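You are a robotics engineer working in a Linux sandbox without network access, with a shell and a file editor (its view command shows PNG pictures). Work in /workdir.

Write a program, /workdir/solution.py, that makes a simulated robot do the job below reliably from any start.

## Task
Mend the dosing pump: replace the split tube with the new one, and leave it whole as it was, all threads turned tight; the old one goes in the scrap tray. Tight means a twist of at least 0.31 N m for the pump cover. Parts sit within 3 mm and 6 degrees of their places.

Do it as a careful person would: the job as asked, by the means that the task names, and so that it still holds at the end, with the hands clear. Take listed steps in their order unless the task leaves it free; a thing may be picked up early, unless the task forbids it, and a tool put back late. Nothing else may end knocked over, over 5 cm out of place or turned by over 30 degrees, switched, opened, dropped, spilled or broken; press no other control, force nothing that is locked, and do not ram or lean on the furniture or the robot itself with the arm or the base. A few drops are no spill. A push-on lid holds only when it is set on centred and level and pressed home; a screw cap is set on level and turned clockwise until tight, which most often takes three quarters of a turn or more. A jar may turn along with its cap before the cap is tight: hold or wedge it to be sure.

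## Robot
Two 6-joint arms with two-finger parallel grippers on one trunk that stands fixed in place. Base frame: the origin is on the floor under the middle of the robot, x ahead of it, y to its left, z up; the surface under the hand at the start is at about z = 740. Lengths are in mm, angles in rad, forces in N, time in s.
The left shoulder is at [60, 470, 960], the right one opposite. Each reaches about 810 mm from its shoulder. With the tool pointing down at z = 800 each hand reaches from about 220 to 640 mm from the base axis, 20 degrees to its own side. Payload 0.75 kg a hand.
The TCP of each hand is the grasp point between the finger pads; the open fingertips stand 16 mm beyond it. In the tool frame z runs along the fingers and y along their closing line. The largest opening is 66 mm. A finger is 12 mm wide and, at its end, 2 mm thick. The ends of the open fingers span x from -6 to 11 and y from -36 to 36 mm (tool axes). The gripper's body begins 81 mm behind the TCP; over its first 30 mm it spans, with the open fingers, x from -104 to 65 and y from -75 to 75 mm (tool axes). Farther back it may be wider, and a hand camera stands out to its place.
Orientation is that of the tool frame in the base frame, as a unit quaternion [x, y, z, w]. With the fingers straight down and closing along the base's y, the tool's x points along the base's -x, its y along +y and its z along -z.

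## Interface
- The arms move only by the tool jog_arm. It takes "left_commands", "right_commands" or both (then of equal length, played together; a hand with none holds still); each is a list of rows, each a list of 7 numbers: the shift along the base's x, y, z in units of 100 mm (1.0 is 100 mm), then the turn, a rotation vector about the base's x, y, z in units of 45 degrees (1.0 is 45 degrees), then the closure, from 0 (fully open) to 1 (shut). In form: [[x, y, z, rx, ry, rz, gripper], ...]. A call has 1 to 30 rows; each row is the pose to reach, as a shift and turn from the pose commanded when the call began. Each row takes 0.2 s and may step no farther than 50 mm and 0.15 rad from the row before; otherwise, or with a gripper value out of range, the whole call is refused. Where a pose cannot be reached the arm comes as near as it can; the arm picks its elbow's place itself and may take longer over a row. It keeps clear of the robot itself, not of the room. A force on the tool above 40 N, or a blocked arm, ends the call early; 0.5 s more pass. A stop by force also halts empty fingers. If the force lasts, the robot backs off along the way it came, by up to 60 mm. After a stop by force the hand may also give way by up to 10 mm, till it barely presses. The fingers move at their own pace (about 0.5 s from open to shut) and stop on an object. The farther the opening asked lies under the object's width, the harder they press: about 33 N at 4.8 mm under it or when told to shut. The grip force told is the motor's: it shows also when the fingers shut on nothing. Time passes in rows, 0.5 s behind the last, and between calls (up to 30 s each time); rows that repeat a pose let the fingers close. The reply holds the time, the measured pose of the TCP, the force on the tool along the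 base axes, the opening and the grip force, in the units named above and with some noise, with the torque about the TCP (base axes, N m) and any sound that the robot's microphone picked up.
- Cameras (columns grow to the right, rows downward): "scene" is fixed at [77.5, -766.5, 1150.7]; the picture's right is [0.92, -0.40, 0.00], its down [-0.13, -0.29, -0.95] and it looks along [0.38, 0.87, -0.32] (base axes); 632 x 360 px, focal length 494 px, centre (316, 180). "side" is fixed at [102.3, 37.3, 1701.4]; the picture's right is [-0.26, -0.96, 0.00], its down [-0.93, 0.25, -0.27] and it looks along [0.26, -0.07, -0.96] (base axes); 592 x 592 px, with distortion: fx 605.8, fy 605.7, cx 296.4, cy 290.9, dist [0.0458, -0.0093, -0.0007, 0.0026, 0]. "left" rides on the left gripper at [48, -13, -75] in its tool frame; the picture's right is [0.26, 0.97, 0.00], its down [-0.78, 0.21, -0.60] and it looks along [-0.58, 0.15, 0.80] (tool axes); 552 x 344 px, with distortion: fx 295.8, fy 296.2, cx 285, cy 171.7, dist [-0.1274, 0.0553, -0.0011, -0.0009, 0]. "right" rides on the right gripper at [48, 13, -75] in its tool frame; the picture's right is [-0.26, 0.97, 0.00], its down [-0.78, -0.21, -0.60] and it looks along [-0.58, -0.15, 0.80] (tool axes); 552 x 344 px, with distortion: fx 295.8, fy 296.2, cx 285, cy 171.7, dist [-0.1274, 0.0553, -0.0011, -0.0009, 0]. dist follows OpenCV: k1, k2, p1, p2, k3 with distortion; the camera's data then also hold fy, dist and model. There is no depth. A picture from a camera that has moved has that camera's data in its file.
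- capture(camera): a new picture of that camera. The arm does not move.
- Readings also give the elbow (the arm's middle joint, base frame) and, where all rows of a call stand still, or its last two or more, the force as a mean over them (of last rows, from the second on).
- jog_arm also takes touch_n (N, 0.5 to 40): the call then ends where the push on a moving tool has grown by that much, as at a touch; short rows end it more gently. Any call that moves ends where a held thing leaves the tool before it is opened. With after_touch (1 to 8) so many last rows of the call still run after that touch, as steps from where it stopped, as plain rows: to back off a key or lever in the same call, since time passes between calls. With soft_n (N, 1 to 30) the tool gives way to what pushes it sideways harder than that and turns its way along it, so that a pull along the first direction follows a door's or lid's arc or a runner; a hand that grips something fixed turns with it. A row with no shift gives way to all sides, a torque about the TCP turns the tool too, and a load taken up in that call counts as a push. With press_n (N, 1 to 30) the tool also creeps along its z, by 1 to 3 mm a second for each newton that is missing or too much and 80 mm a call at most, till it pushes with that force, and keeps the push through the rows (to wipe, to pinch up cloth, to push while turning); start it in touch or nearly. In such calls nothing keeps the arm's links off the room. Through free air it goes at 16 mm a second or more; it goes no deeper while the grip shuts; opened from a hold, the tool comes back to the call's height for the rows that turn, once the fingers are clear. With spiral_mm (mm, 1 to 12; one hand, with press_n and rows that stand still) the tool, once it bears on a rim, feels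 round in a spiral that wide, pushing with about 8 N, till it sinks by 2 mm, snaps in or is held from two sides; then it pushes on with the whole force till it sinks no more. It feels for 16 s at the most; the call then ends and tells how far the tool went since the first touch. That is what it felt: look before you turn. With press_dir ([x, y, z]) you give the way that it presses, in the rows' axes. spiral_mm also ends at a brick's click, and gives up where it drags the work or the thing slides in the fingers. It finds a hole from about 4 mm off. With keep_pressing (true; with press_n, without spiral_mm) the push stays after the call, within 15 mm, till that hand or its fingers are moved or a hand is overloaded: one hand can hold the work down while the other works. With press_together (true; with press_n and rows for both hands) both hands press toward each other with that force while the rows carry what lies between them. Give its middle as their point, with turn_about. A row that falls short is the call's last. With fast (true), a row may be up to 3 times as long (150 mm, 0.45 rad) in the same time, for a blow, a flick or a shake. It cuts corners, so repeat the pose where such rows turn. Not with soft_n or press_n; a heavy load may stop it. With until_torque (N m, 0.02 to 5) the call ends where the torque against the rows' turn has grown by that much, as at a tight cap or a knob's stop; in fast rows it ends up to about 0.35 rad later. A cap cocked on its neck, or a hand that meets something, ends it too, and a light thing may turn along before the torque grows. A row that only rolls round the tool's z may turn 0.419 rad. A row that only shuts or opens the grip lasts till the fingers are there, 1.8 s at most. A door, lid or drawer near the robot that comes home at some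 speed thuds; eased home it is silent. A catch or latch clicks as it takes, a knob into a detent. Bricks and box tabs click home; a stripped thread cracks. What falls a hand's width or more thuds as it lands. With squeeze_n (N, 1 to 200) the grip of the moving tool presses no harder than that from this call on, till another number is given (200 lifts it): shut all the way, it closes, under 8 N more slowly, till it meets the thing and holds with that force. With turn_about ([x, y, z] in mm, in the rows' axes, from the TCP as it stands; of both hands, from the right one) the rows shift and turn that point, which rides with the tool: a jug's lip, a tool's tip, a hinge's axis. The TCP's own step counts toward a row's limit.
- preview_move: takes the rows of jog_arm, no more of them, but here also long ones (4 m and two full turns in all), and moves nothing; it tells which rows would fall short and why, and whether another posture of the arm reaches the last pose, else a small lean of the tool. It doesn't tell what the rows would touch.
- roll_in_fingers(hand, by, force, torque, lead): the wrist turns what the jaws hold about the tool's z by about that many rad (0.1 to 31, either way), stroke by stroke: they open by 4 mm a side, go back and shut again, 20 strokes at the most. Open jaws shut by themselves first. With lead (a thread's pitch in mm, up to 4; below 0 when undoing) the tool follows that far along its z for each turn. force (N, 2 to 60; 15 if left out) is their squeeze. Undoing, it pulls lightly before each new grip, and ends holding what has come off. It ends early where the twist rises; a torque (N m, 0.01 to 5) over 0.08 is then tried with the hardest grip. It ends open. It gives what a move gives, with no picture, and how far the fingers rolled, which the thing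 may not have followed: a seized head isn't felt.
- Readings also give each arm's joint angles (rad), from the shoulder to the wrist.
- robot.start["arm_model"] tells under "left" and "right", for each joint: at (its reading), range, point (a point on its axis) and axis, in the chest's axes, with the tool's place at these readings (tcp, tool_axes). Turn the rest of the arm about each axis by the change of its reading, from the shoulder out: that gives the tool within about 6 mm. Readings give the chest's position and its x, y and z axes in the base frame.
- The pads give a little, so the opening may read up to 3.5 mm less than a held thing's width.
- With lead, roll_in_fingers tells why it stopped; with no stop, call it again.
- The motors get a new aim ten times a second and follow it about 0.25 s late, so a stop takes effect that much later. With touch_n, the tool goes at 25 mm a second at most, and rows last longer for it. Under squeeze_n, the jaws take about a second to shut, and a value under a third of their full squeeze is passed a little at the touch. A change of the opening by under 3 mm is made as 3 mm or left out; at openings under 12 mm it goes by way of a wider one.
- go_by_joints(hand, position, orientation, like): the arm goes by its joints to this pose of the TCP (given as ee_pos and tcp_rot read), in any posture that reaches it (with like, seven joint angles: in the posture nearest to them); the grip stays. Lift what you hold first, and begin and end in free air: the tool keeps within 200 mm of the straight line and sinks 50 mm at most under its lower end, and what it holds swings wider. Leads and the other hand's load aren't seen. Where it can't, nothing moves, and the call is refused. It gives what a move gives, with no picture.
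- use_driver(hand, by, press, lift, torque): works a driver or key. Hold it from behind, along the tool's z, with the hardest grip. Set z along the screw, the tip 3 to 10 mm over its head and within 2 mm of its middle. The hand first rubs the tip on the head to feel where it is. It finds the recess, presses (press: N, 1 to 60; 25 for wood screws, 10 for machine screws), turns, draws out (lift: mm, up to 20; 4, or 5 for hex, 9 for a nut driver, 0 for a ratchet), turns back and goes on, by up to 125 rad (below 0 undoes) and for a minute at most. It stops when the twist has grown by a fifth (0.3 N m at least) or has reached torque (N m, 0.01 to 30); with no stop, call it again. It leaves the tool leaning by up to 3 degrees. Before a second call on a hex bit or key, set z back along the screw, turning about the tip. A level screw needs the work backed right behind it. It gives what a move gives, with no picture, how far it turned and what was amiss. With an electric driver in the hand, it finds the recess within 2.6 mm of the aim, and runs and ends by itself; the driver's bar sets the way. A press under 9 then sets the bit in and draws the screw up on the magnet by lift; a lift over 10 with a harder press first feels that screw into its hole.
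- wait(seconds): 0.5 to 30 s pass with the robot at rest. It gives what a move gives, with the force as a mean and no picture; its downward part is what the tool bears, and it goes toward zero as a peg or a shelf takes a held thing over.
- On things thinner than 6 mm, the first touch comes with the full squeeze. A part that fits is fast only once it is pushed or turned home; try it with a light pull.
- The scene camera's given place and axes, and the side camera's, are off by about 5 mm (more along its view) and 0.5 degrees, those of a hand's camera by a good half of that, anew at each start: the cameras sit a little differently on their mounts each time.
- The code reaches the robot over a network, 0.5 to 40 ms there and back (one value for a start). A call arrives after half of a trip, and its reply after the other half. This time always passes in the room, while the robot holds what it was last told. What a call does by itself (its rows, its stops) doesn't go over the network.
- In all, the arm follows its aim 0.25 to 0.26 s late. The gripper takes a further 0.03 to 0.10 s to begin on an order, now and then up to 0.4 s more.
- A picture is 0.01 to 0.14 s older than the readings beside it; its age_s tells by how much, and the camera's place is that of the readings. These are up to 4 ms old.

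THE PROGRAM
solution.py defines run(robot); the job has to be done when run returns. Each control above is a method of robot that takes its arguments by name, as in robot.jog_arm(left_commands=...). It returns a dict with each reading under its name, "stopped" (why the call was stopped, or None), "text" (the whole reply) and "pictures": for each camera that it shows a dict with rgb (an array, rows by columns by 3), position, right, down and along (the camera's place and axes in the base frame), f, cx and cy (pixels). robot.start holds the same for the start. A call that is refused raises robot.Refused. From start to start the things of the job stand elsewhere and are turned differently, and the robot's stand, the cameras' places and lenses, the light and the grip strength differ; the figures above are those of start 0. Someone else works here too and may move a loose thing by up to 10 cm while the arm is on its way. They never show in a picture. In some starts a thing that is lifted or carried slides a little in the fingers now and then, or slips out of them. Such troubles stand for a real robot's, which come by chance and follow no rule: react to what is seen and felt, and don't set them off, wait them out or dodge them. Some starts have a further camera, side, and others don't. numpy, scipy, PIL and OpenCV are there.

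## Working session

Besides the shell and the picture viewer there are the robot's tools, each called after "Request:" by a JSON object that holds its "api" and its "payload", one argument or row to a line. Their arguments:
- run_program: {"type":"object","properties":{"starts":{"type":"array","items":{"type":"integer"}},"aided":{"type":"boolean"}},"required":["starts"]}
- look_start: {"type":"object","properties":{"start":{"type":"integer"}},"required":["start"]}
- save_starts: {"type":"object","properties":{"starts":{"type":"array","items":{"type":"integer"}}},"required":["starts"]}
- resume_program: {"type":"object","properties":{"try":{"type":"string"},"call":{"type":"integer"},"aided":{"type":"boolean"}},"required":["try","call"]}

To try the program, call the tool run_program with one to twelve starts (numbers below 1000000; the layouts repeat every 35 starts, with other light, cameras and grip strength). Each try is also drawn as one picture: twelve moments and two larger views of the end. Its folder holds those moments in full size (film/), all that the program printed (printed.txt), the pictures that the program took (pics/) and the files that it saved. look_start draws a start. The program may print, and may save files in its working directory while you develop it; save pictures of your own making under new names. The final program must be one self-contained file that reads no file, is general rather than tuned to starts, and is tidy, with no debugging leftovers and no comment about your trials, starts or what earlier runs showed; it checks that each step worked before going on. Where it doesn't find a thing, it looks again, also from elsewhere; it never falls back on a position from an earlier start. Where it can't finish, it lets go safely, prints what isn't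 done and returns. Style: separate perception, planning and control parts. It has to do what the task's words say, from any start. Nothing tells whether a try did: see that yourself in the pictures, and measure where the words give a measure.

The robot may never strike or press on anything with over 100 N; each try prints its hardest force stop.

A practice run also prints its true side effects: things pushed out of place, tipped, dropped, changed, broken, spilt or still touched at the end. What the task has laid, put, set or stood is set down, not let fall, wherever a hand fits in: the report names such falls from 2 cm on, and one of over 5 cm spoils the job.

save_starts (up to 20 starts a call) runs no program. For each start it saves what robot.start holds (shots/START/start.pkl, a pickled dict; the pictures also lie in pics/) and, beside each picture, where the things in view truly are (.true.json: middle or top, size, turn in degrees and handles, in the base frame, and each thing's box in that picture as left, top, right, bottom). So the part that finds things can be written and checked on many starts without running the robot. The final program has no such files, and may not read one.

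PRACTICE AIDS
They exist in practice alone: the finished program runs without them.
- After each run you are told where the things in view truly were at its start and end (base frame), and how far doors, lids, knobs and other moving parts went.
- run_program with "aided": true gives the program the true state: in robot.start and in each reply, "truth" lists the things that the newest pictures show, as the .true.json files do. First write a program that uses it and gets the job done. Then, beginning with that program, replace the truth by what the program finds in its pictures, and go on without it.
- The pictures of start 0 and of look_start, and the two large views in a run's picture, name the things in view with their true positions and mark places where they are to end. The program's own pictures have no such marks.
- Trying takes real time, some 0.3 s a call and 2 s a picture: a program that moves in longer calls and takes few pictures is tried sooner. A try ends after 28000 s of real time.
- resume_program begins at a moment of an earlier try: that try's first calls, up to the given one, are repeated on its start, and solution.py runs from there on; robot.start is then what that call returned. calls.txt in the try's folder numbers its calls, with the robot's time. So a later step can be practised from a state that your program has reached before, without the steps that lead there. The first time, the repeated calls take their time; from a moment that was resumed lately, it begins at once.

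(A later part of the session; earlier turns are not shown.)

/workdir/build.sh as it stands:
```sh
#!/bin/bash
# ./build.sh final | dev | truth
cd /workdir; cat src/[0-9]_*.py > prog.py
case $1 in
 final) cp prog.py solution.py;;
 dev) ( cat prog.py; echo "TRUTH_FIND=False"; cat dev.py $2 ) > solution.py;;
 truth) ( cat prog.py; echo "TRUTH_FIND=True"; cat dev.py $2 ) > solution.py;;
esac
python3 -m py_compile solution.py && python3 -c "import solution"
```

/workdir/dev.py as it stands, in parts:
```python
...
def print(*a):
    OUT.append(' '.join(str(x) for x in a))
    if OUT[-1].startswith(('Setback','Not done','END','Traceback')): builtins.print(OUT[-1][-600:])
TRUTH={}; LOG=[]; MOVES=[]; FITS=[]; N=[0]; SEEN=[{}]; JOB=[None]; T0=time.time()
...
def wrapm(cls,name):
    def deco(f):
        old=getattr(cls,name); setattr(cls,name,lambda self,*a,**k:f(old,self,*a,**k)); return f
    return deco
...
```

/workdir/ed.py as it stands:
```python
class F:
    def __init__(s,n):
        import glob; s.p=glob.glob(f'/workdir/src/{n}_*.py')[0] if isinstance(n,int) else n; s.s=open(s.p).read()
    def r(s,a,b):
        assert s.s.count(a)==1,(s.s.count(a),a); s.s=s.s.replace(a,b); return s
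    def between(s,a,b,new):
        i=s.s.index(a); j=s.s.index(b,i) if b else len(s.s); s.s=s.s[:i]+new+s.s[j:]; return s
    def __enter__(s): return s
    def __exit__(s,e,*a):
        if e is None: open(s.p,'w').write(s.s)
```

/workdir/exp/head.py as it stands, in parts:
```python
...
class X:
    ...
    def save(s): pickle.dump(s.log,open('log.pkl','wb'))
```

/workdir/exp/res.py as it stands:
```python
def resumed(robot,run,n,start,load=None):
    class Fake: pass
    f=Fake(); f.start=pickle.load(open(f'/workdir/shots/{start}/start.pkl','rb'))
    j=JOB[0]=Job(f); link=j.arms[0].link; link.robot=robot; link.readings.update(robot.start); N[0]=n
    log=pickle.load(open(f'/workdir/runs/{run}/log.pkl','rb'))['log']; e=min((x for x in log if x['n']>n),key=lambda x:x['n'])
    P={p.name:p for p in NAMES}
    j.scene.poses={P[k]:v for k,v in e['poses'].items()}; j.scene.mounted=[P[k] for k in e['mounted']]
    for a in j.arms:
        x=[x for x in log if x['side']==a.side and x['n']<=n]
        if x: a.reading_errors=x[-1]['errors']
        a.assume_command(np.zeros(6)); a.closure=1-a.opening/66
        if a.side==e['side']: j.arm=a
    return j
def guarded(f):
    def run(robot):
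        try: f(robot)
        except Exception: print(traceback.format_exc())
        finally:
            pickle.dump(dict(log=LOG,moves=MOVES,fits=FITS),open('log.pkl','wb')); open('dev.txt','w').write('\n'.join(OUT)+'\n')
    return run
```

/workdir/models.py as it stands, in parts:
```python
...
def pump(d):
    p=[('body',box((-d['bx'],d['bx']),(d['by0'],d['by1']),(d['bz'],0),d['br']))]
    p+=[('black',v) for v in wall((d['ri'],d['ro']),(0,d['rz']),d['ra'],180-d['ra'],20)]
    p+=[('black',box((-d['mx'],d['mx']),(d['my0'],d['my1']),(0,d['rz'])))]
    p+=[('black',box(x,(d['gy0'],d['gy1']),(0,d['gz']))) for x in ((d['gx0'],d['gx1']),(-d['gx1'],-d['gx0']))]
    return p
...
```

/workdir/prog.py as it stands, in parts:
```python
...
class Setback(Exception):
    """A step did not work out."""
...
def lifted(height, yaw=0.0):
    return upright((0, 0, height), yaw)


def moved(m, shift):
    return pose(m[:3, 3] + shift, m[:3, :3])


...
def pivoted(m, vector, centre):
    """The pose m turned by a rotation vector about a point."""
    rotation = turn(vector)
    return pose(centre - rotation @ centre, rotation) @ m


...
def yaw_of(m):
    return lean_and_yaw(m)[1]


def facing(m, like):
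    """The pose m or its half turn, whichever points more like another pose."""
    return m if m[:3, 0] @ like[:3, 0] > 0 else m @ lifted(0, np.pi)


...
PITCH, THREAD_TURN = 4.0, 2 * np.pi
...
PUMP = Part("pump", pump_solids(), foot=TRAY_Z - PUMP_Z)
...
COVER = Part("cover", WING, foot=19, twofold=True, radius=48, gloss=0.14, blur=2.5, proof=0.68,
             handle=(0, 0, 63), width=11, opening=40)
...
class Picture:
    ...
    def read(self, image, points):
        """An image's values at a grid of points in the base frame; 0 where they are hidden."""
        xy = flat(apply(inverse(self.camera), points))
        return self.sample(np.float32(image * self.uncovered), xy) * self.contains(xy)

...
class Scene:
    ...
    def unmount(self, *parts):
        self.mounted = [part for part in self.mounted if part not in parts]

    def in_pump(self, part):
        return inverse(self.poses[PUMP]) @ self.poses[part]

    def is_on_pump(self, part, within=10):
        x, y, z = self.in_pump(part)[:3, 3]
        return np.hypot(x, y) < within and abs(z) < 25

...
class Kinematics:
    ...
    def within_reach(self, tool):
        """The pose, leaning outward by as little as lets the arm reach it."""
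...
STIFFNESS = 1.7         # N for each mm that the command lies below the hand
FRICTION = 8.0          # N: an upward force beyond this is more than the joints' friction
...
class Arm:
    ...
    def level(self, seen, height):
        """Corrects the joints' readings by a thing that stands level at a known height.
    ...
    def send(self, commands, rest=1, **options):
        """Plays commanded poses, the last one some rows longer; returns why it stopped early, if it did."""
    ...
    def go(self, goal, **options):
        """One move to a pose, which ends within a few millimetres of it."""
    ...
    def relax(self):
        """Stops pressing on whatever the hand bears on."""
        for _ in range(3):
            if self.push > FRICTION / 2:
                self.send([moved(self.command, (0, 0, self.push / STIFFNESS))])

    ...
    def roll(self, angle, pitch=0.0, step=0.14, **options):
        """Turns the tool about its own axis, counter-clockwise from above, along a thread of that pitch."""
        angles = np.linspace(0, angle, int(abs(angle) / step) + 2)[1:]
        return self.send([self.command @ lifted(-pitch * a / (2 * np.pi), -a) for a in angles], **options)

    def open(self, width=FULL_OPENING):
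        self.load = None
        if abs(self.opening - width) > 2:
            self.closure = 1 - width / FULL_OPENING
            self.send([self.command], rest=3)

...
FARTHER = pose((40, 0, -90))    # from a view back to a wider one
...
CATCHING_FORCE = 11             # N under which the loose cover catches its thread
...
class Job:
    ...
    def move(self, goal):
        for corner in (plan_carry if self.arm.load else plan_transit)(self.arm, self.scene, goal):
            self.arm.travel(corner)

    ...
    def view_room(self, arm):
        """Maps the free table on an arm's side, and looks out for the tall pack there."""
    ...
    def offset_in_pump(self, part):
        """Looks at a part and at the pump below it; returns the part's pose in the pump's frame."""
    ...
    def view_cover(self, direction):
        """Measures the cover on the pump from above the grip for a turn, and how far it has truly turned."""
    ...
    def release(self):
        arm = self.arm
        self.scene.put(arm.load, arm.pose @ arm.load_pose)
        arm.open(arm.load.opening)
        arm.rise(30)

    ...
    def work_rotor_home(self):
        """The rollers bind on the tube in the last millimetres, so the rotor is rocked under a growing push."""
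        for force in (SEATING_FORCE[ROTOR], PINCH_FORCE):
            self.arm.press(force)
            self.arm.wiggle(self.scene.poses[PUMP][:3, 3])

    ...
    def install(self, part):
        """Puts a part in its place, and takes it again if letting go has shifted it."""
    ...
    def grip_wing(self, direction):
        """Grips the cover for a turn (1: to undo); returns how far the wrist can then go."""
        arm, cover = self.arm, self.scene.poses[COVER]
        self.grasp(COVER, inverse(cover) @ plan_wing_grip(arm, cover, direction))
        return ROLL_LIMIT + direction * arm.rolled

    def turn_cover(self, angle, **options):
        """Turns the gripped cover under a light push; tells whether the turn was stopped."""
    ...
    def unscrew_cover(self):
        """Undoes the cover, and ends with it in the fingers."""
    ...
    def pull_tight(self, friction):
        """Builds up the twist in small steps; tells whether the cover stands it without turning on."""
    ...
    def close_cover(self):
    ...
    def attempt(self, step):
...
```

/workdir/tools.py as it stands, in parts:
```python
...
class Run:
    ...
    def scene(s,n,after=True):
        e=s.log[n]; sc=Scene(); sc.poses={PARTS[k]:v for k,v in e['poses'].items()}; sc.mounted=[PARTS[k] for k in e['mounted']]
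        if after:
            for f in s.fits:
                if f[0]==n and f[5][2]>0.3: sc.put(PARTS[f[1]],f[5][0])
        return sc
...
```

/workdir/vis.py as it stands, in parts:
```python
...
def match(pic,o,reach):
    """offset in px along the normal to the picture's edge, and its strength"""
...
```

View /tmp/a.png

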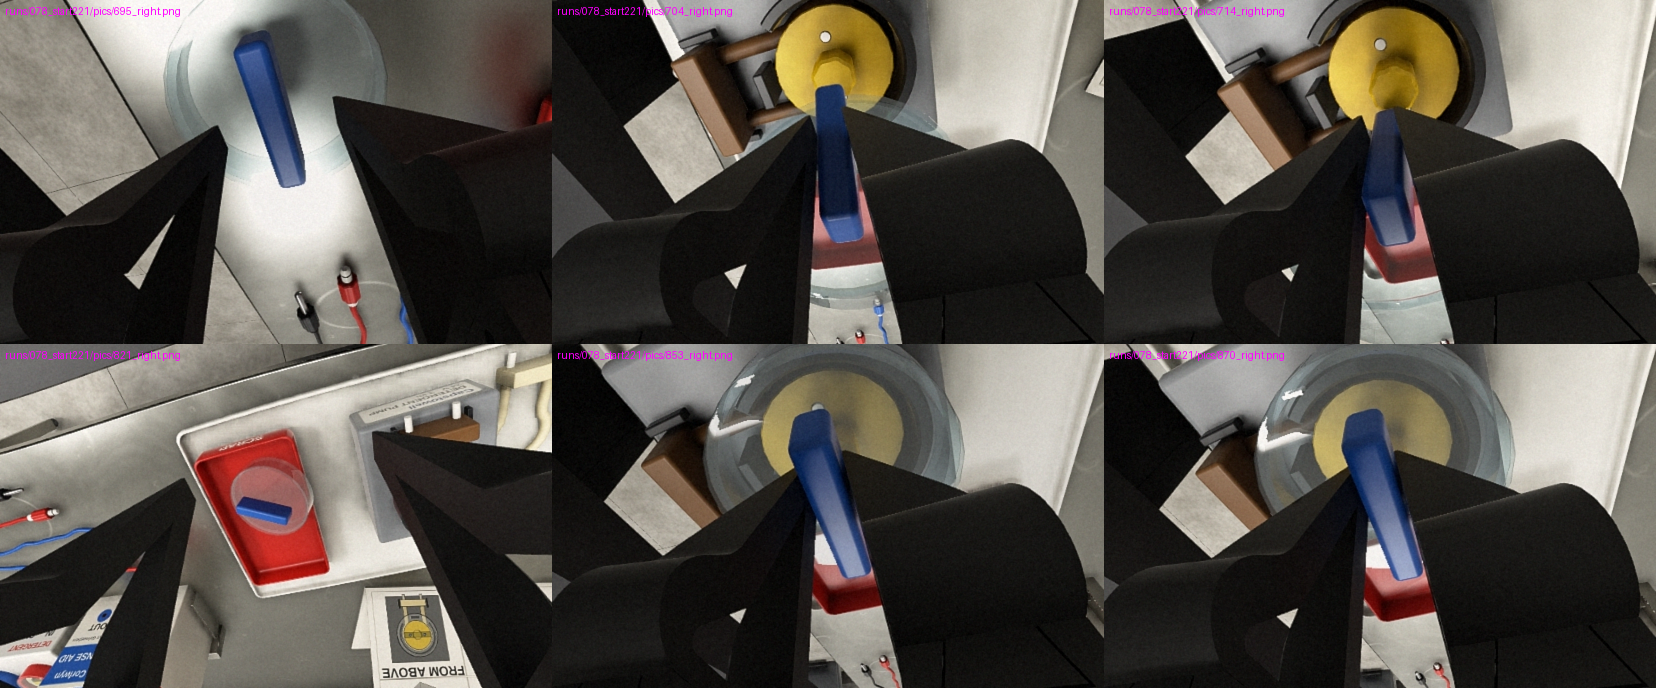

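```bash
cd /workdir && cat > /tmp/e1.py <<'EOF'
from ed import F
with F(3) as f:
    f.r('''    def within_reach(self, tool):
        """The pose, leaning outward by as little as lets the arm reach it."""
''','''    def within_reach(self, tool, centre=None):
        """The pose, leaning outward about the TCP or another point by as little as lets the arm reach it."""
''')
    f.r("tool = pivoted(tool, 0.004 * axis, tool[:3, 3])","tool = pivoted(tool, 0.004 * axis, tool[:3, 3] if centre is None else centre)")
    f.r('''against the guide on that side, and only then comes level. The cover's thread is a little
    short of a full turn, so it is set on slightly ahead.''','''against the guide on that side, and only then comes level. The cover's thread ends a full
    turn from where it catches; set on slightly ahead, its wing comes straight just before that.''')
    f.r("[lifted(10, -0.12), lifted(0, -0.12)]","[lifted(10, -0.06), lifted(0, -0.06)]")
with F(5) as f:
    f.r('''        scene, before = self.scene, self.scene.poses[part]
        self.move(before @ view)
''','''        scene, before, within_reach = self.scene, self.scene.poses[part], self.arm.kinematics.within_reach
        self.move(within_reach(before @ view, before[:3, 3]))
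''')
    f.r("self.move(before @ view @ FARTHER)","self.move(within_reach(before @ view @ FARTHER, before[:3, 3]))")
    f.r('''TWIST = 0.45                    # N m beyond the wrist's friction; tight is 0.31
''','''TWIST = 0.45                    # N m beyond the wrist's friction; tight is 0.31
END_TWIST = 0.72                # N m that only the end of the thread offers
''')
    f.r('''                self.work_rotor_home()
            self.arm.relax()
''','''                self.work_rotor_home()
            if part is COVER:
                self.start_thread()
            self.arm.relax()
''')
    f.r('''    def centre_in_place(self, part):
''','''    def start_thread(self):
        """Turns the cover a little way on, so that it keeps its thread when it is let go."""
        arm, centre = self.arm, self.scene.poses[PUMP][:3, 3]
        self.wound = 0.42
        arm.send([pivoted(arm.command, (0, 0, -angle), centre) for angle in np.linspace(0, self.wound, 8)[1:]])

    def centre_in_place(self, part):
''')
    f.r('''        """Builds up the twist in small steps; tells whether the cover stands it without turning on."""''',
        '''        """Turns the cover on in small steps; tells whether the twist has grown enough."""''')
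    f.r('''    # ---- the steps
''','''    def straighten_wing(self, friction):
        """Turns the tight cover on till its wing points as it did at first, or the thread ends."""
        for _ in range(5):
            lag = wing_angle(self.offset_in_pump(COVER))
            if not 0.04 < lag < 0.3 or self.arm.twist - friction > END_TWIST:
                return
            self.arm.roll(-min(lag, 0.05), rest=2)

    def screw_on_cover(self):
        if COVER not in self.scene.mounted:
            if self.scene.is_on_pump(COVER):
                self.unscrew_cover()
            self.wound = 0.0
            self.install(COVER)
        tight = False
        for _ in range(6):
            self.view_cover(-1)
            self.arm.roll(-0.1, rest=2)
            friction = np.clip(self.arm.twist, 0.05, 0.3)
            tight = self.turn_cover(-self.grip_wing(-1), step=0.08, until_torque=0.3) and self.pull_tight(friction)
            if tight:
                self.straighten_wing(friction)
            self.arm.relax()
            self.release()
            if tight or self.wound > 2.1 * THREAD_TURN:
                break
        if not (tight and self.wound > 0.6 * THREAD_TURN):
            self.scene.unmount(COVER)
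            self.wound = min(self.wound, THREAD_TURN)
            raise Setback("the cover does not run on its thread")
        self.wound = THREAD_TURN

    # ---- the steps
''')
    f.between("    def close_cover(self):","    # ---- running",'''    def close_cover(self):
        """Screws the cover on. Where the thread has caught late the wing ends askew, and it is done again."""
        self.screw_on_cover()
        for _ in range(2):
            self.view_cover(1)
            if abs(wing_angle(self.scene.in_pump(COVER))) < np.radians(5.5):
                return
            self.scene.unmount(COVER)
            self.screw_on_cover()

''')
    f.r('''def run(robot):
''','''def wing_angle(offset):
    """How far the cover's wing is turned from lying straight across the pump."""
    return yaw_of(facing(offset, np.eye(4)))


def run(robot):
''')
EOF
PYTHONPATH=. python3 /tmp/e1.py && cat > exp/y4.py <<'EOF'
exec(open('/workdir/exp/res.py').read())
def ty():
    return '%d'%((TRUTH['pump cover']['yaw']-TRUTH['dosing pump']['yaw']+90)%180-90)
LINE=[]
_wa=wing_angle
def wing_angle(o):
    r=_wa(o); a=JOB[0].arm; LINE.append('%.1f(%s)'%(np.degrees(r),ty())+('t%.0f'%(100*a.twist) if a.load else 'END')); return r
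@wrapm(Job,'start_thread')
def _(old,self):
    LINE.append('on '+ty()); old(self)
@guarded
def run(robot):
    j=JOB[0]=Job(robot); j.attempt(j.survey); builtins.print('survey',N[0])
    rooms={arm:j.view_room(arm) for arm in j.arms}
    j.view_room=lambda arm: rooms[arm]
    for k in range(4):
        LINE.clear()
        j.attempt(j.remove_cover); j.attempt(j.close_cover)
        builtins.print(*LINE,'pump',TRUTH['dosing pump']['yaw'])
EOF
./build.sh dev exp/y4.py
```

```text
(no output)
```

Request:
{"api": "run_program", "payload": {
  "starts": [228,231,225,215,221,234],
  "aided": true
}}

```text
start 228: the program ran to its end; ended at 923 s after 642 calls; force stops 0; side effects: none; picture: runs/080_start228/film.png
truly, at the start (base frame, mm): dosing pump middle [421.0, 28.0, 789.0], turned -70.0 degrees; new tube middle [393.0, 169.0, 760.0], turned -93.0 degrees; pump rotor middle [436.0, 33.0, 825.0], turned -70.0 degrees; pump cover middle [436.0, 33.0, 849.0], turned -70.0 degrees; split tube middle [410.0, 24.0, 822.0], turned -70.0 degrees; scrap tray top [432.0, -141.0, 749.0], turned -93.0 degrees; scrap tray middle [432.0, -141.0, 760.0], turned -93.0 degrees; service tray middle [451.0, 6.0, 748.0], turned -93.0 degrees; blue coupling middle [411.0, -391.0, 748.0], turned 0.0 degrees; red coupling middle [497.0, -381.0, 748.0], turned 0.0 degrees
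truly, at the end (base frame, mm): dosing pump middle [424.0, 32.0, 789.0], turned -66.0 degrees; new tube middle [394.0, 169.0, 760.0], turned -93.0 degrees; pump rotor middle [438.0, 39.0, 825.0], turned -66.0 degrees; pump cover middle [438.0, 38.0, 850.0], turned -65.0 degrees; split tube middle [414.0, 28.0, 822.0], turned -66.0 degrees; scrap tray top [433.0, -142.0, 749.0], turned -93.0 degrees; service tray middle [452.0, 5.0, 748.0], turned -93.0 degrees; scrap tray middle [433.0, -142.0, 760.0], turned -93.0 degrees; blue coupling middle [411.0, -391.0, 748.0], turned 0.0 degrees; red coupling middle [368.0, -501.0, 748.0], turned 0.0 degrees; black plug middle [325.0, -533.0, 748.0], turned 180.0 degrees; red coupling middle [497.0, -381.0, 748.0], turned 0.0 degrees; pump leaflet middle [773.0, 93.0, 873.0], turned -83.0 degrees; blue coupling middle [454.0, -551.0, 748.0], turned 0.0 degrees; detergent pack middle [614.0, -404.0, 822.0], turned -90.0 degrees; rinse aid pack middle [614.0, -505.0, 822.0], turned -90.0 degrees
survey 15
on -4 8.7(9)t58 6.8(6)t62 3.6(4)t66 1.4(2)t71 1.3(2)END pump -69.0
on -3 3.8(4)t59 1.9(2)t75 1.9(2)END pump -69.0
on -4 -2.2(-2)t58 -2.1(-2)END pump -69.0
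on -4 3.3(3)t58 1.4(1)t71 1.4(1)END pump -66.0

start 231: the program ran to its end; ended at 924 s after 650 calls; force stops 0; side effects: none; picture: runs/080_start231/film.png
truly, at the start (base frame, mm): dosing pump middle [387.0, 2.0, 789.0], turned -84.0 degrees; new tube middle [345.0, 160.0, 760.0], turned -92.0 degrees; pump rotor middle [402.0, 4.0, 825.0], turned -84.0 degrees; pump cover middle [402.0, 4.0, 849.0], turned -84.0 degrees; split tube middle [375.0, 1.0, 822.0], turned -84.0 degrees; scrap tray top [390.0, -150.0, 749.0], turned -92.0 degrees; scrap tray middle [390.0, -150.0, 760.0], turned -92.0 degrees; service tray middle [406.0, -3.0, 748.0], turned -92.0 degrees; blue coupling middle [361.0, -391.0, 748.0], turned 0.0 degrees
truly, at the end (base frame, mm): dosing pump middle [389.0, 0.0, 789.0], turned -84.0 degrees; new tube middle [347.0, 159.0, 760.0], turned -92.0 degrees; pump rotor middle [405.0, 2.0, 825.0], turned -84.0 degrees; pump cover middle [404.0, 2.0, 850.0], turned -83.0 degrees; split tube middle [378.0, -1.0, 822.0], turned -84.0 degrees; scrap tray top [391.0, -152.0, 749.0], turned -92.0 degrees; service tray middle [407.0, -4.0, 748.0], turned -92.0 degrees; scrap tray middle [391.0, -152.0, 760.0], turned -92.0 degrees; blue coupling middle [361.0, -391.0, 748.0], turned 0.0 degrees; pump leaflet middle [713.0, 58.0, 873.0], turned -102.0 degrees; red coupling middle [447.0, -381.0, 748.0], turned 0.0 degrees; red coupling middle [318.0, -501.0, 748.0], turned 0.0 degrees; detergent pack middle [564.0, -404.0, 822.0], turned -90.0 degrees; black plug middle [275.0, -533.0, 748.0], turned 180.0 degrees; blue coupling middle [404.0, -551.0, 748.0], turned 0.0 degrees; rinse aid pack middle [564.0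, -505.0, 822.0], turned -90.0 degrees
survey 15
on -3 8.7(9)t53 6.2(7)t61 4.1(4)t60 4.0(4)t62 2.8(3)t66 1.4(2)END pump -84.0
on -3 9.1(9)t55 7.2(7)t56 5.0(5)t63 4.3(5)t64 3.5(4)t67 2.0(2)END pump -84.0
on -3 7.3(8)t56 5.2(5)t62 4.2(4)t61 3.4(4)t65 2.2(2)t71 2.2(2)END pump -84.0
on -3 8.3(9)t54 6.2(6)t55 4.2(4)t61 3.7(4)t64 2.9(3)t65 1.3(1)END pump -84.0

start 225: the program ran to its end; ended at 1251 s after 857 calls; force stops 1, the hardest at 48 N; side effects: none; picture: runs/080_start225/film.png
truly, at the start (base frame, mm): dosing pump middle [501.0, -83.0, 789.0], turned -78.0 degrees; new tube middle [397.0, 52.0, 760.0], turned -90.0 degrees; pump rotor middle [515.0, -80.0, 825.0], turned -78.0 degrees; pump cover middle [515.0, -80.0, 849.0], turned -78.0 degrees; split tube middle [489.0, -86.0, 822.0], turned -78.0 degrees; scrap tray top [455.0, -255.0, 749.0], turned -90.0 degrees; scrap tray middle [455.0, -255.0, 760.0], turned -90.0 degrees; service tray middle [465.0, -107.0, 748.0], turned -90.0 degrees; blue coupling middle [411.0, -491.0, 748.0], turned 0.0 degrees; red coupling middle [497.0, -481.0, 748.0], turned 0.0 degrees
truly, at the end (base frame, mm): dosing pump middle [495.0, -76.0, 789.0], turned -72.0 degrees; new tube middle [400.0, 56.0, 760.0], turned -90.0 degrees; pump rotor middle [509.0, -71.0, 825.0], turned -72.0 degrees; pump cover middle [509.0, -71.0, 849.0], turned -75.0 degrees; split tube middle [485.0, -79.0, 822.0], turned -72.0 degrees; scrap tray top [458.0, -252.0, 749.0], turned -90.0 degrees; service tray middle [468.0, -104.0, 748.0], turned -90.0 degrees; scrap tray middle [458.0, -252.0, 760.0], turned -90.0 degrees; pump leaflet middle [774.0, -6.0, 873.0], turned -83.0 degrees
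survey 18
on -3 -17.7(-4)t78 -4.1(-4)END pump -79.0
Setback: the cover slipped out of the fingers.
on -4 -6.8(-5)t57 -4.6(-5)END pump -79.0
on -4 -22.4(-12)t75 -12.5(-12)END on -3 -34.7(-34)t67 -34.3(-34)END on -9 -15.1(-3)t72 pump -72.0
on -2 -19.2(-3)t80 -3.8(-3)END pump -72.0

start 215: the program ran to its end; ended at 975 s after 671 calls; force stops 0; side effects: none; picture: runs/080_start215/film.png
truly, at the start (base frame, mm): dosing pump middle [358.0, 94.0, 789.0], turned -82.0 degrees; new tube middle [350.0, 243.0, 760.0], turned -95.0 degrees; pump rotor middle [373.0, 96.0, 825.0], turned -82.0 degrees; pump cover middle [373.0, 96.0, 849.0], turned -82.0 degrees; split tube middle [346.0, 92.0, 822.0], turned -82.0 degrees; scrap tray top [382.0, -69.0, 749.0], turned -95.0 degrees; scrap tray middle [382.0, -69.0, 760.0], turned -95.0 degrees; service tray middle [404.0, 78.0, 748.0], turned -95.0 degrees; blue coupling middle [361.0, -341.0, 748.0], turned 0.0 degrees; red coupling middle [447.0, -331.0, 748.0], turned 0.0 degrees; pump leaflet middle [717.0, 116.0, 873.0], turned -85.0 degrees; detergent pack middle [564.0, -355.0, 822.0], turned -90.0 degrees
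truly, at the end (base frame, mm): dosing pump middle [361.0, 91.0, 789.0], turned -82.0 degrees; new tube middle [352.0, 241.0, 760.0], turned -95.0 degrees; pump rotor middle [376.0, 93.0, 825.0], turned -82.0 degrees; pump cover middle [376.0, 93.0, 850.0], turned -81.0 degrees; split tube middle [350.0, 90.0, 822.0], turned -82.0 degrees; scrap tray top [383.0, -71.0, 749.0], turned -95.0 degrees; service tray middle [406.0, 76.0, 748.0], turned -95.0 degrees; scrap tray middle [383.0, -71.0, 760.0], turned -95.0 degrees; blue coupling middle [361.0, -341.0, 748.0], turned 0.0 degrees; red coupling middle [318.0, -451.0, 748.0], turned 0.0 degrees; black plug middle [275.0, -483.0, 748.0], turned 180.0 degrees; red coupling middle [447.0, -331.0, 748.0], turned 0.0 degrees; blue coupling middle [404.0, -501.0, 748.0], turned 0.0 degrees; detergent pack middle [564.0, -355.0, 822.0], turned -90.0 degrees; pump leaflet middle [717.0, 116.0, 873.0], turned -85.0 degrees; rinse aid pack middle [564.0, -456.0, 822.0], turned -90.0 degrees
survey 19
on -3 5.6(6)t59 3.5(4)t66 1.4(2)t67 1.5(2)END pump -82.0
on -3 -4.9(3)t64 2.3(3)END pump -82.0
on -3 6.1(6)t57 4.9(5)t62 4.7(5)t64 3.5(3)t67 1.8(2)t70 1.8(2)END pump -82.0
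on -3 7.8(8)t58 5.9(6)t64 5.7(5)t59 4.6(5)t70 2.7(2)t66 0.9(1)END pump -82.0

start 221: the program ran to its end; ended at 1093 s after 707 calls; force stops 0; side effects: none; picture: runs/080_start221/film.png
truly, at the start (base frame, mm): dosing pump middle [351.0, 2.0, 789.0], turned -86.0 degrees; new tube middle [324.0, 123.0, 760.0], turned -88.0 degrees; pump rotor middle [366.0, 4.0, 825.0], turned -86.0 degrees; pump cover middle [366.0, 4.0, 849.0], turned -86.0 degrees; split tube middle [339.0, 2.0, 822.0], turned -86.0 degrees; scrap tray top [391.0, -183.0, 749.0], turned -88.0 degrees; scrap tray middle [391.0, -183.0, 760.0], turned -88.0 degrees; service tray middle [396.0, -35.0, 748.0], turned -88.0 degrees; blue coupling middle [361.0, -391.0, 748.0], turned 0.0 degrees; red coupling middle [447.0, -381.0, 748.0], turned 0.0 degrees; detergent pack middle [564.0, -404.0, 822.0], turned -90.0 degrees; red coupling middle [318.0, -501.0, 748.0], turned 0.0 degrees; pump leaflet middle [716.0, 111.0, 873.0], turned -103.0 degrees; rinse aid pack middle [564.0, -505.0, 822.0], turned -90.0 degrees; blue coupling middle [404.0, -551.0, 748.0], turned 0.0 degrees
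truly, at the end (base frame, mm): dosing pump middle [351.0, -2.0, 789.0], turned -86.0 degrees; new tube middle [325.0, 125.0, 760.0], turned -88.0 degrees; pump rotor middle [367.0, -1.0, 825.0], turned -86.0 degrees; pump cover middle [366.0, -1.0, 850.0], turned 95.0 degrees; split tube middle [341.0, -4.0, 822.0], turned -85.0 degrees; scrap tray top [392.0, -181.0, 749.0], turned -88.0 degrees; service tray middle [397.0, -33.0, 748.0], turned -88.0 degrees; scrap tray middle [392.0, -181.0, 760.0], turned -88.0 degrees; pump leaflet middle [716.0, 111.0, 873.0], turned -103.0 degrees
survey 15
Setback: the cover slipped out of the fingers.
on -3 -5.0(-4)t66 -4.0(-4)END pump -86.0
on -4 -4.3(-4)t79 -4.0(-4)END pump -86.0
on -4 1.2(1)t64 1.3(1)END pump -86.0
on -4 -7.4(-7)t87 -7.2(-7)END on -3 -2.3(1)t62 -0.1(1)END pump -86.0

start 234: the program ran to its end; ended at 918 s after 612 calls; force stops 0; side effects: none; picture: runs/080_start234/film.png
truly, at the start (base frame, mm): dosing pump middle [394.0, 79.0, 789.0], turned -97.0 degrees; new tube middle [446.0, 244.0, 760.0], turned 63.0 degrees; pump rotor middle [409.0, 77.0, 825.0], turned -97.0 degrees; pump cover middle [409.0, 77.0, 849.0], turned -97.0 degrees; split tube middle [382.0, 80.0, 822.0], turned -97.0 degrees; scrap tray top [410.0, -72.0, 749.0], turned -91.0 degrees; scrap tray middle [410.0, -72.0, 760.0], turned -91.0 degrees; service tray middle [422.0, 76.0, 748.0], turned -91.0 degrees; blue coupling middle [361.0, -341.0, 748.0], turned 0.0 degrees; red coupling middle [447.0, -331.0, 748.0], turned 0.0 degrees; detergent pack middle [564.0, -355.0, 822.0], turned -90.0 degrees; pump leaflet middle [703.0, 124.0, 873.0], turned -93.0 degrees
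truly, at the end (base frame, mm): dosing pump middle [396.0, 77.0, 789.0], turned -98.0 degrees; new tube middle [447.0, 242.0, 760.0], turned 63.0 degrees; pump rotor middle [411.0, 75.0, 825.0], turned -98.0 degrees; pump cover middle [411.0, 75.0, 850.0], turned -96.0 degrees; split tube middle [385.0, 78.0, 822.0], turned -97.0 degrees; scrap tray top [411.0, -73.0, 749.0], turned -91.0 degrees; service tray middle [423.0, 74.0, 748.0], turned -91.0 degrees; scrap tray middle [411.0, -73.0, 760.0], turned -91.0 degrees; blue coupling middle [361.0, -341.0, 748.0], turned 0.0 degrees; red coupling middle [318.0, -451.0, 748.0], turned 0.0 degrees; pump leaflet middle [703.0, 124.0, 873.0], turned -93.0 degrees; black plug middle [275.0, -483.0, 748.0], turned 180.0 degrees; red coupling middle [447.0, -331.0, 748.0], turned 0.0 degrees; detergent pack middle [564.0, -355.0, 822.0], turned -90.0 degrees; blue coupling middle [404.0, -501.0, 748.0], turned 0.0 degrees; rinse aid pack middle [564.0, -456.0, 822.0], turned -90.0 degrees
survey 21
on -3 8.2(8)t56 6.2(6)t66 3.7(3)t69 1.5(1)t70 1.1(1)END pump -97.0
on -4 6.9(7)t57 4.5(4)t66 2.4(2)t65 0.7(0)t73 0.4(0)END pump -97.0
on -4 6.3(6)t58 4.5(4)t66 2.5(2)t70 0.1(-1)t79 -0.2(-1)END pump -97.0
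on -4 8.4(8)t56 6.0(6)t62 3.9(3)t67 1.3(2)t74 1.2(2)END pump -98.0
```

```bash
cd /workdir && n=$(grep -n "limit at 48" runs/080_start225/dev.txt | cut -d: -f1); sed -n "$((n-88)),$((n+14))p" runs/080_start225/dev.txt | grep -v "settle\|level\|   fit.*pump\|plan\|carry" | cut -c1-150
```

```text
[502] close_on r (523.1 -78.1 873.1|3.2 -3.6 6.2) s600 F -14 -12 1 M -0.19 -0.24 -0.12 tw-0.09 w 11.0
[504] roll r (522.0 -77.1 874.3|3.6 -3.9 112.8) s598 F -13 -12 2 M 0.11 0.12 -0.14 tw-0.15 w 11.3
[507] rel cover (-1.0 4.6 30.0|6.2 1.5 12.0) T(-1 2 28|t4 y12) 0.97 0.95 0.50 F 17 13 1
[511] rel cover (-4.4 3.7 41.2|5.8 3.7 0.3) T(-3 1 40|t4 y0) 0.96 0.96 0.56 F -4 -4 -4
[514] rel cover (-3.5 6.5 36.5|5.8 3.3 -0.1) T(-2 4 34|t4 y0) 0.98 0.97 0.57 F -15 -11 -2
[519] rel cover (-2.6 6.4 10.0|4.7 2.8 -3.5) T(-1 4 8|t2 y-3) 0.95 0.95 0.47 F 1 2 1
[524] rel cover (3.4 4.7 10.9|3.8 -2.8 -4.1) T(-2 3 8|t1 y-3) 0.85 0.95 0.47 F -2 -2 6
[527] rel cover (-2.5 2.3 7.1|1.3 0.8 -2.2) T(-3 2 6|t1 y-2) 0.96 0.96 0.47 F 11 8 9
[528] press r (525.5 -76.0 874.8|8.5 -0.2 96.9) s601 F -8 -6 9 M 0.08 -0.14 0.12 tw0.14 w 11.0
[529] rel cover (-1.5 2.2 6.0|0.7 0.1 -3.3) T(-3 3 6|t3 y-3) 0.95 0.97 0.47 F -8 -6 9
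[534] rel cover (1.0 -0.4 6.4|0.6 0.3 -3.4) T(-0 1 4|t1 y-3) 0.95 0.96 0.40 0.39 F 15 13 1
[539] rel cover (-1.1 1.8 8.6|1.4 0.4 -3.7) T(-3 2 6|t1 y-3) 0.97 0.97 0.43 0.43 F 16 12 2
[544] rel cover (-0.1 -0.3 6.7|0.6 0.3 -3.8) T(-1 1 6|t3 y-4) 0.95 0.96 0.43 0.44 F -9 -8 0
[546] press r (524.2 -76.1 874.7|9.2 0.5 97.5) s600 F -4 -4 5 M -0.21 0.27 -0.09 tw-0.13 w 11.0
[547] rel cover (0.2 -0.4 7.1|0.3 -0.0 -3.3) T(-1 2 6|t3 y-3) 0.95 0.96 0.45 F -4 -4 5
   anywhere554 pump 0.64/531 c0.41 (527.5 -77.6 807.1|0.6 -1.1 -79.5) T(515.6 -76.4 807|t0 y-76)
[554] rel cover (-0.5 0.2 3.8|0.0 -0.0 -25.7) T(-0 -0 4|t0 y-26) 0.65 0.64 1.00 F 16 12 1
   anywhere557 pump 0.65/505 c0.41 (527.9 -76.5 807.6|1.0 -1.3 -79.6) T(515.6 -76.4 807|t0 y-76)
   fit557 cover 1.00/77 c1.00 (520.1 -81.9 810.8|-0.0 -0.0 -105.2) T(515 -76 810.5|t0 y-102)
[558] roll r (511.2 -108.7 944.6|3.0 -4.1 69.0) s589 F -6 -6 -1 M 0.05 0.05 0.07 tw0.06 w 66.0
   fit561 cover 1.00/110 c0.98 (519.0 -81.2 811.0|-0.0 -0.0 -105.2) T(515 -76 810.5|t0 y-102)
[565] close_on r (518.7 -80.2 873.8|2.3 -2.7 74.8) s600 F -9 -8 0 M 0.11 -0.05 0.06 tw0.06 w 11.0
[568] press r (519.2 -79.9 873.4|2.9 -3.3 74.8) s597 F 9 6 9 M -0.27 0.47 0.05 tw0.04 w 11.0
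[570] roll r (518.4 -82.1 870.1|1.0 -2.1 -128.6) s602 F 7 5 10 M -0.45 0.37 0.17 tw0.18 w 11.0
   anywhere578 pump 0.69/499 c0.47 (520.0 -82.5 807.2|0.0 -0.0 -79.5) T(515.6 -75.4 807|t0 y-76)
   fit578 cover 1.00/80 c0.99 (520.1 -82.1 808.5|-0.0 0.0 51.6) T(516 -76 808.5|t0 y55)
[579] roll r (499.1 -101.9 934.1|1.2 -3.3 46.0) s587 F 12 8 0 M -0.04 0.11 0.1 tw0.10 w 66.0
   fit583 cover 1.00/115 c0.98 (519.1 -80.8 808.9|-0.0 -0.0 51.5) T(516 -76 808.5|t0 y55)
[589] close_on r (520.3 -79.5 870.5|2.5 -2.9 51.2) s600 F 6 5 0 M -0.06 0.05 0.03 tw0.03 w 11.0
[592] STOP stopped in row 13 (right hand): the torque grew by the amount asked; the commanded pose is now the measured one
[592] roll r (518.0 -82.9 868.4|1.6 -1.8 -116.3) s600 F -14 -12 0 M 0.28 -0.01 0.09 tw0.08 w 11.3
[593] roll r (518.2 -83.0 868.3|1.8 -1.9 -116.3) s600 F 14 11 4 M -0.18 0.24 0.53 tw0.53 w 11.3
[594] roll r (518.0 -83.0 868.4|1.6 -2.0 -117.0) s600 F -13 -13 0 M 0.18 0.03 0.68 tw0.67 w 11.5
[595] rel cover (-2.1 1.4 1.4|1.0 -0.6 -34.7) T(-0 1 0|t0 y-34) 0.95 0.93 0.52 F -13 -13 0
   fit601 cover 1.00/80 c0.96 (519.2 -78.7 807.0|0.0 0.0 -113.9) T(516 -75 807.5|t0 y-110)
   fit603 cover 1.00/80 c0.97 (518.7 -78.8 807.0|0.0 0.0 -113.9) T(516 -75 807.5|t0 y-110)
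   fit606 cover 1.00/109 c0.94 (520.1 -78.9 807.6|0.0 0.0 -114.0) T(516 -75 807.5|t0 y-110)
[612] close_on r (519.5 -79.1 870.4|2.6 -3.2 -114.0) s599 F -12 -12 -1 M 0.01 0.01 -0.07 tw-0.07 w 11.0
[615] roll r (520.7 -79.8 872.5|2.4 -3.1 176.5) s600 F 2 0 6 M -0.34 0.2 -0.19 tw-0.18 w 11.3
   anywhere623 pump 0.68/521 c0.48 (518.9 -80.8 806.7|-0.2 0.0 -79.6) T(515.6 -75.4 807|t0 y-76)
   fit623 cover 1.00/81 c0.97 (519.2 -80.0 810.2|0.0 0.0 176.2) T(516 -75 810.5|t0 y180)
   fit628 cover 0.99/122 c0.96 (519.7 -78.8 810.5|-0.0 0.0 176.5) T(516 -75 810.5|t0 y180)
[632] close_on r (519.8 -79.4 873.4|2.3 -3.0 -3.8) s600 F -14 -12 0 M -0.07 -0.1 -0.08 tw-0.07 w 11.3
[634] roll r (519.2 -78.1 876.3|2.7 -2.5 100.6) s602 F -13 -11 -1 M 0.14 0.05 -0.06 tw-0.07 w 11.0
[637] rel cover (-2.0 5.9 27.0|4.8 1.0 0.3) T(-1 2 28|t3 y0) 0.98 0.97 0.52 F 1 2 -5
[641] rel cover (-1.3 2.2 42.8|4.1 2.5 0.1) T(1 -2 42|t3 y0) 0.96 0.93 0.61 F 2 2 -4
[644] rel cover (-1.8 5.7 35.7|4.2 2.2 -0.1) T(-0 1 36|t3 y0) 0.97 0.97 0.57 F -10 -8 -1
[649] rel cover (-3.0 3.4 17.4|2.7 1.5 -3.5) T(-1 1 18|t2 y-4) 0.96 0.97 0.50 F -11 -7 -2
[654] rel cover (-1.9 2.7 8.3|2.4 1.5 -3.9) T(-0 1 8|t2 y-4) 0.94 0.93 0.46 F -14 -10 -2
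[659] rel cover (-1.7 3.9 8.6|2.8 1.4 -3.4) T(-0 1 8|t2 y-4) 0.95 0.94 0.43 0.39 F 14 13 2
[660] press r (512.2 -77.0 872.3|3.2 0.6 97.8) s603 F -3 0 29 M 0.55 -1.18 0.01 tw0.08 w 11.3
[661] rel cover (-0.0 -0.4 4.4|-0.4 -0.1 -8.9) T(1 -0 4|t0 y-9) 0.94 0.93 0.08 0.48 F -3 0 29
[662] STOP stopped in row 4 (right hand): the force on the tool passed its limit at 48 N (the readings are from after the stop); the commanded pose is
   anywhere667 pump 0.65/490 c0.38 (513.2 -75.3 807.4|0.1 -0.2 -74.8) T(507.2 -72.1 807|t0 y-71)
[667] rel cover (-0.2 0.1 3.8|0.0 -0.0 -13.2) T(0 1 4|t0 y-14) 0.65 0.65 1.00 F -5 -4 -3
   anywhere669 pump 0.65/503 c0.35 (513.3 -75.4 807.4|0.2 -0.3 -74.8) T(507.2 -72.1 807|t0 y-71)
   fit669 cover 1.00/82 c0.99 (507.2 -80.4 810.6|-0.0 0.0 -87.9) T(508 -72 810.5|t0 y-85)
[670] roll r (506.8 -109.0 945.8|0.9 -1.8 87.0) s596 F -8 -9 -3 M 0.12 -0.03 0.06 tw0.06 w 66.0
   fit675 cover 0.92/120 c0.91 (508.2 -80.2 810.3|-0.0 -0.1 -88.0) T(508 -72 810.5|t0 y-85)
[681] close_on r (507.0 -79.9 876.0|1.1 -1.1 92.3) s598 F -15 -10 4 M 0.11 0.09 -0.05 tw-0.05 w 11.0
[682] press r (507.1 -79.9 875.8|1.2 -1.4 92.4) s598 F 8 8 12 M -0.32 0.5 -0.02 tw-0.02 w 11.3
[684] roll r (507.6 -81.4 872.7|1.2 -1.1 -127.6) s597 F -18 -14 8 M 0.05 -0.2 0.14 tw0.14 w 11.0
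```

```bash
cd /workdir && python3 - <<'EOF'
import re,glob,collections
for f in sorted(glob.glob('runs/07[5-8]*/dev.txt')+glob.glob('runs/080*/dev.txt')):
    L=[l for l in open(f) if re.match(r'\[\d+\] (rel cover|press)',l)]
    out=[]
    for a,b in zip(L,L[1:]):
        if 'press' in a and 'rel cover' in b and int(re.match(r'\[(\d+)',b)[1])-int(re.match(r'\[(\d+)',a)[1])<3:
            m=re.search(r'cover \((\S+) (\S+) (\S+)\|.*T\((\S+) (\S+) (\S+)\|t(\d+).* F \S+ \S+ (\S+)',b)
            out.append('%s/%s t%s F%s;'%(m[3],m[6],m[7],m[8]))
    print(f[5:17],*out)
EOF
```

```text
075_start228 3.5/4 t0 F8; 7.1/8 t1 F5; 3.8/4 t0 F10; 3.9/4 t0 F4; 3.8/4 t0 F9; 4.3/4 t0 F9; 4.2/4 t0 F7;
076_start231 4.3/4 t0 F10; 8.4/8 t0 F4; 4.1/4 t0 F8; 8.4/6 t1 F4; 4.5/4 t0 F11; 4.0/4 t0 F8; 3.2/4 t0 F8; 6.4/4 t0 F4; 6.9/6 t0 F6;
077_start225
078_start215 3.8/4 t0 F9; 3.8/4 t0 F9; 3.9/4 t0 F10; 3.9/4 t0 F10; 4.1/4 t0 F7; 4.1/4 t0 F10;
078_start221 5.5/4 t0 F8; 4.6/4 t0 F12; 5.9/4 t0 F5; 5.5/4 t0 F12; 24.8/30 t93 F7; 24.2/30 t94 F6; 24.0/30 t95 F4; 23.4/30 t95 F3; 6.6/6 t2 F8; 7.7/6 t2 F9; 4.6/4 t0 F8; 4.3/4 t0 F14;
078_start225 6.5/6 t2 F10; 4.6/4 t0 F5; 4.7/4 t0 F9; 4.7/4 t0 F10; 4.2/4 t0 F7; 7.1/8 t0 F6; 4.1/4 t0 F9; 5.9/6 t2 F7;
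078_start228 5.1/4 t0 F9; 5.2/4 t0 F11; 6.2/4 t2 F6; 5.5/4 t0 F9; 6.4/6 t2 F9; 6.0/4 t2 F6;
078_start231 4.0/4 t0 F12; 4.7/4 t0 F10; 5.7/4 t0 F8; 5.4/4 t0 F5; 5.7/4 t0 F10; 5.5/4 t0 F9;
078_start234 4.4/4 t0 F12; 3.8/4 t0 F5; 4.7/4 t2 F8; 3.5/4 t0 F7; 3.1/4 t0 F9; 4.1/4 t0 F5;
080_start215 5.8/6 t2 F6; 5.4/4 t1 F7; 4.0/4 t0 F10; 3.9/4 t0 F5;
080_start221 4.6/4 t0 F8; 3.7/4 t0 F9; 4.8/4 t0 F9; 6.5/4 t0 F10; 6.3/4 t0 F10; 7.6/8 t1 F12; 5.0/4 t0 F11;
080_start225 6.5/4 t0 F4; 6.5/4 t0 F4; 4.7/4 t0 F9; 6.0/6 t2 F7; 6.0/6 t3 F9; 7.1/6 t3 F5; 4.4/4 t0 F29; 6.4/6 t2 F6; 4.0/4 t0 F8;
080_start228 3.3/4 t0 F4; 5.1/4 t0 F6; 5.7/4 t2 F10; 4.1/4 t0 F8;
080_start231 5.1/4 t0 F10; 5.5/4 t0 F6; 5.2/4 t0 F9; 4.1/4 t0 F8;
080_start234 3.8/4 t0 F7; 4.2/4 t0 F9; 4.3/4 t0 F10; 4.5/4 t0 F10;
```

```bash
cd /workdir && cat > /tmp/e2.py <<'EOF'
from ed import F
with F(4) as f:
    f.r('''    def relax(self):
        """Stops pressing on whatever the hand bears on."""
        for _ in range(3):
            if self.push > FRICTION / 2:
                self.send([moved(self.command, (0, 0, self.push / STIFFNESS))])
''','''    def relax(self, force=0.0):
        """Eases the push on whatever the hand bears on, down to about a force."""
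        for _ in range(3):
            if self.push > force + FRICTION / 2:
                self.send([moved(self.command, (0, 0, (self.push - force) / STIFFNESS))])
''')
with F(5) as f:
    f.r('''        self.wound = 0.42
''','''        arm.relax(CATCHING_FORCE)
        self.wound = 0.42
''')
    f.r('''            if abs(wing_angle(self.scene.in_pump(COVER))) < np.radians(5.5):
                return
            self.scene.unmount(COVER)
''','''            lag = wing_angle(self.scene.in_pump(COVER))
            if abs(lag) < np.radians(5.5):
                return
            if not 0 < lag < TIGHTENING:
                self.scene.unmount(COVER)
''')
    f.r("0.04 < lag < 0.3","0.04 < lag < TIGHTENING")
with F(1) as f:
    f.r('''FULL_OPENING = 66.0
''','''TIGHTENING = 0.3        # how far a cover that is just tight can still be turned on
FULL_OPENING = 66.0
''')
EOF
PYTHONPATH=. python3 /tmp/e2.py; python3 - <<'EOF'
from PIL import Image
import numpy as np
ims=[]
for n in (260,284,304):
    p=Image.open(f'/workdir/runs/073_start230/pics/{n}_right.png').convert('RGB')
    ims.append(p.crop((195,0,395,180)).resize((600,540),Image.BICUBIC))
o=Image.new('RGB',(1800,540))
for i,m in enumerate(ims): o.paste(m,(600*i,0))
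o.save('/tmp/a.png')
EOF
```

```text
(no output)
```

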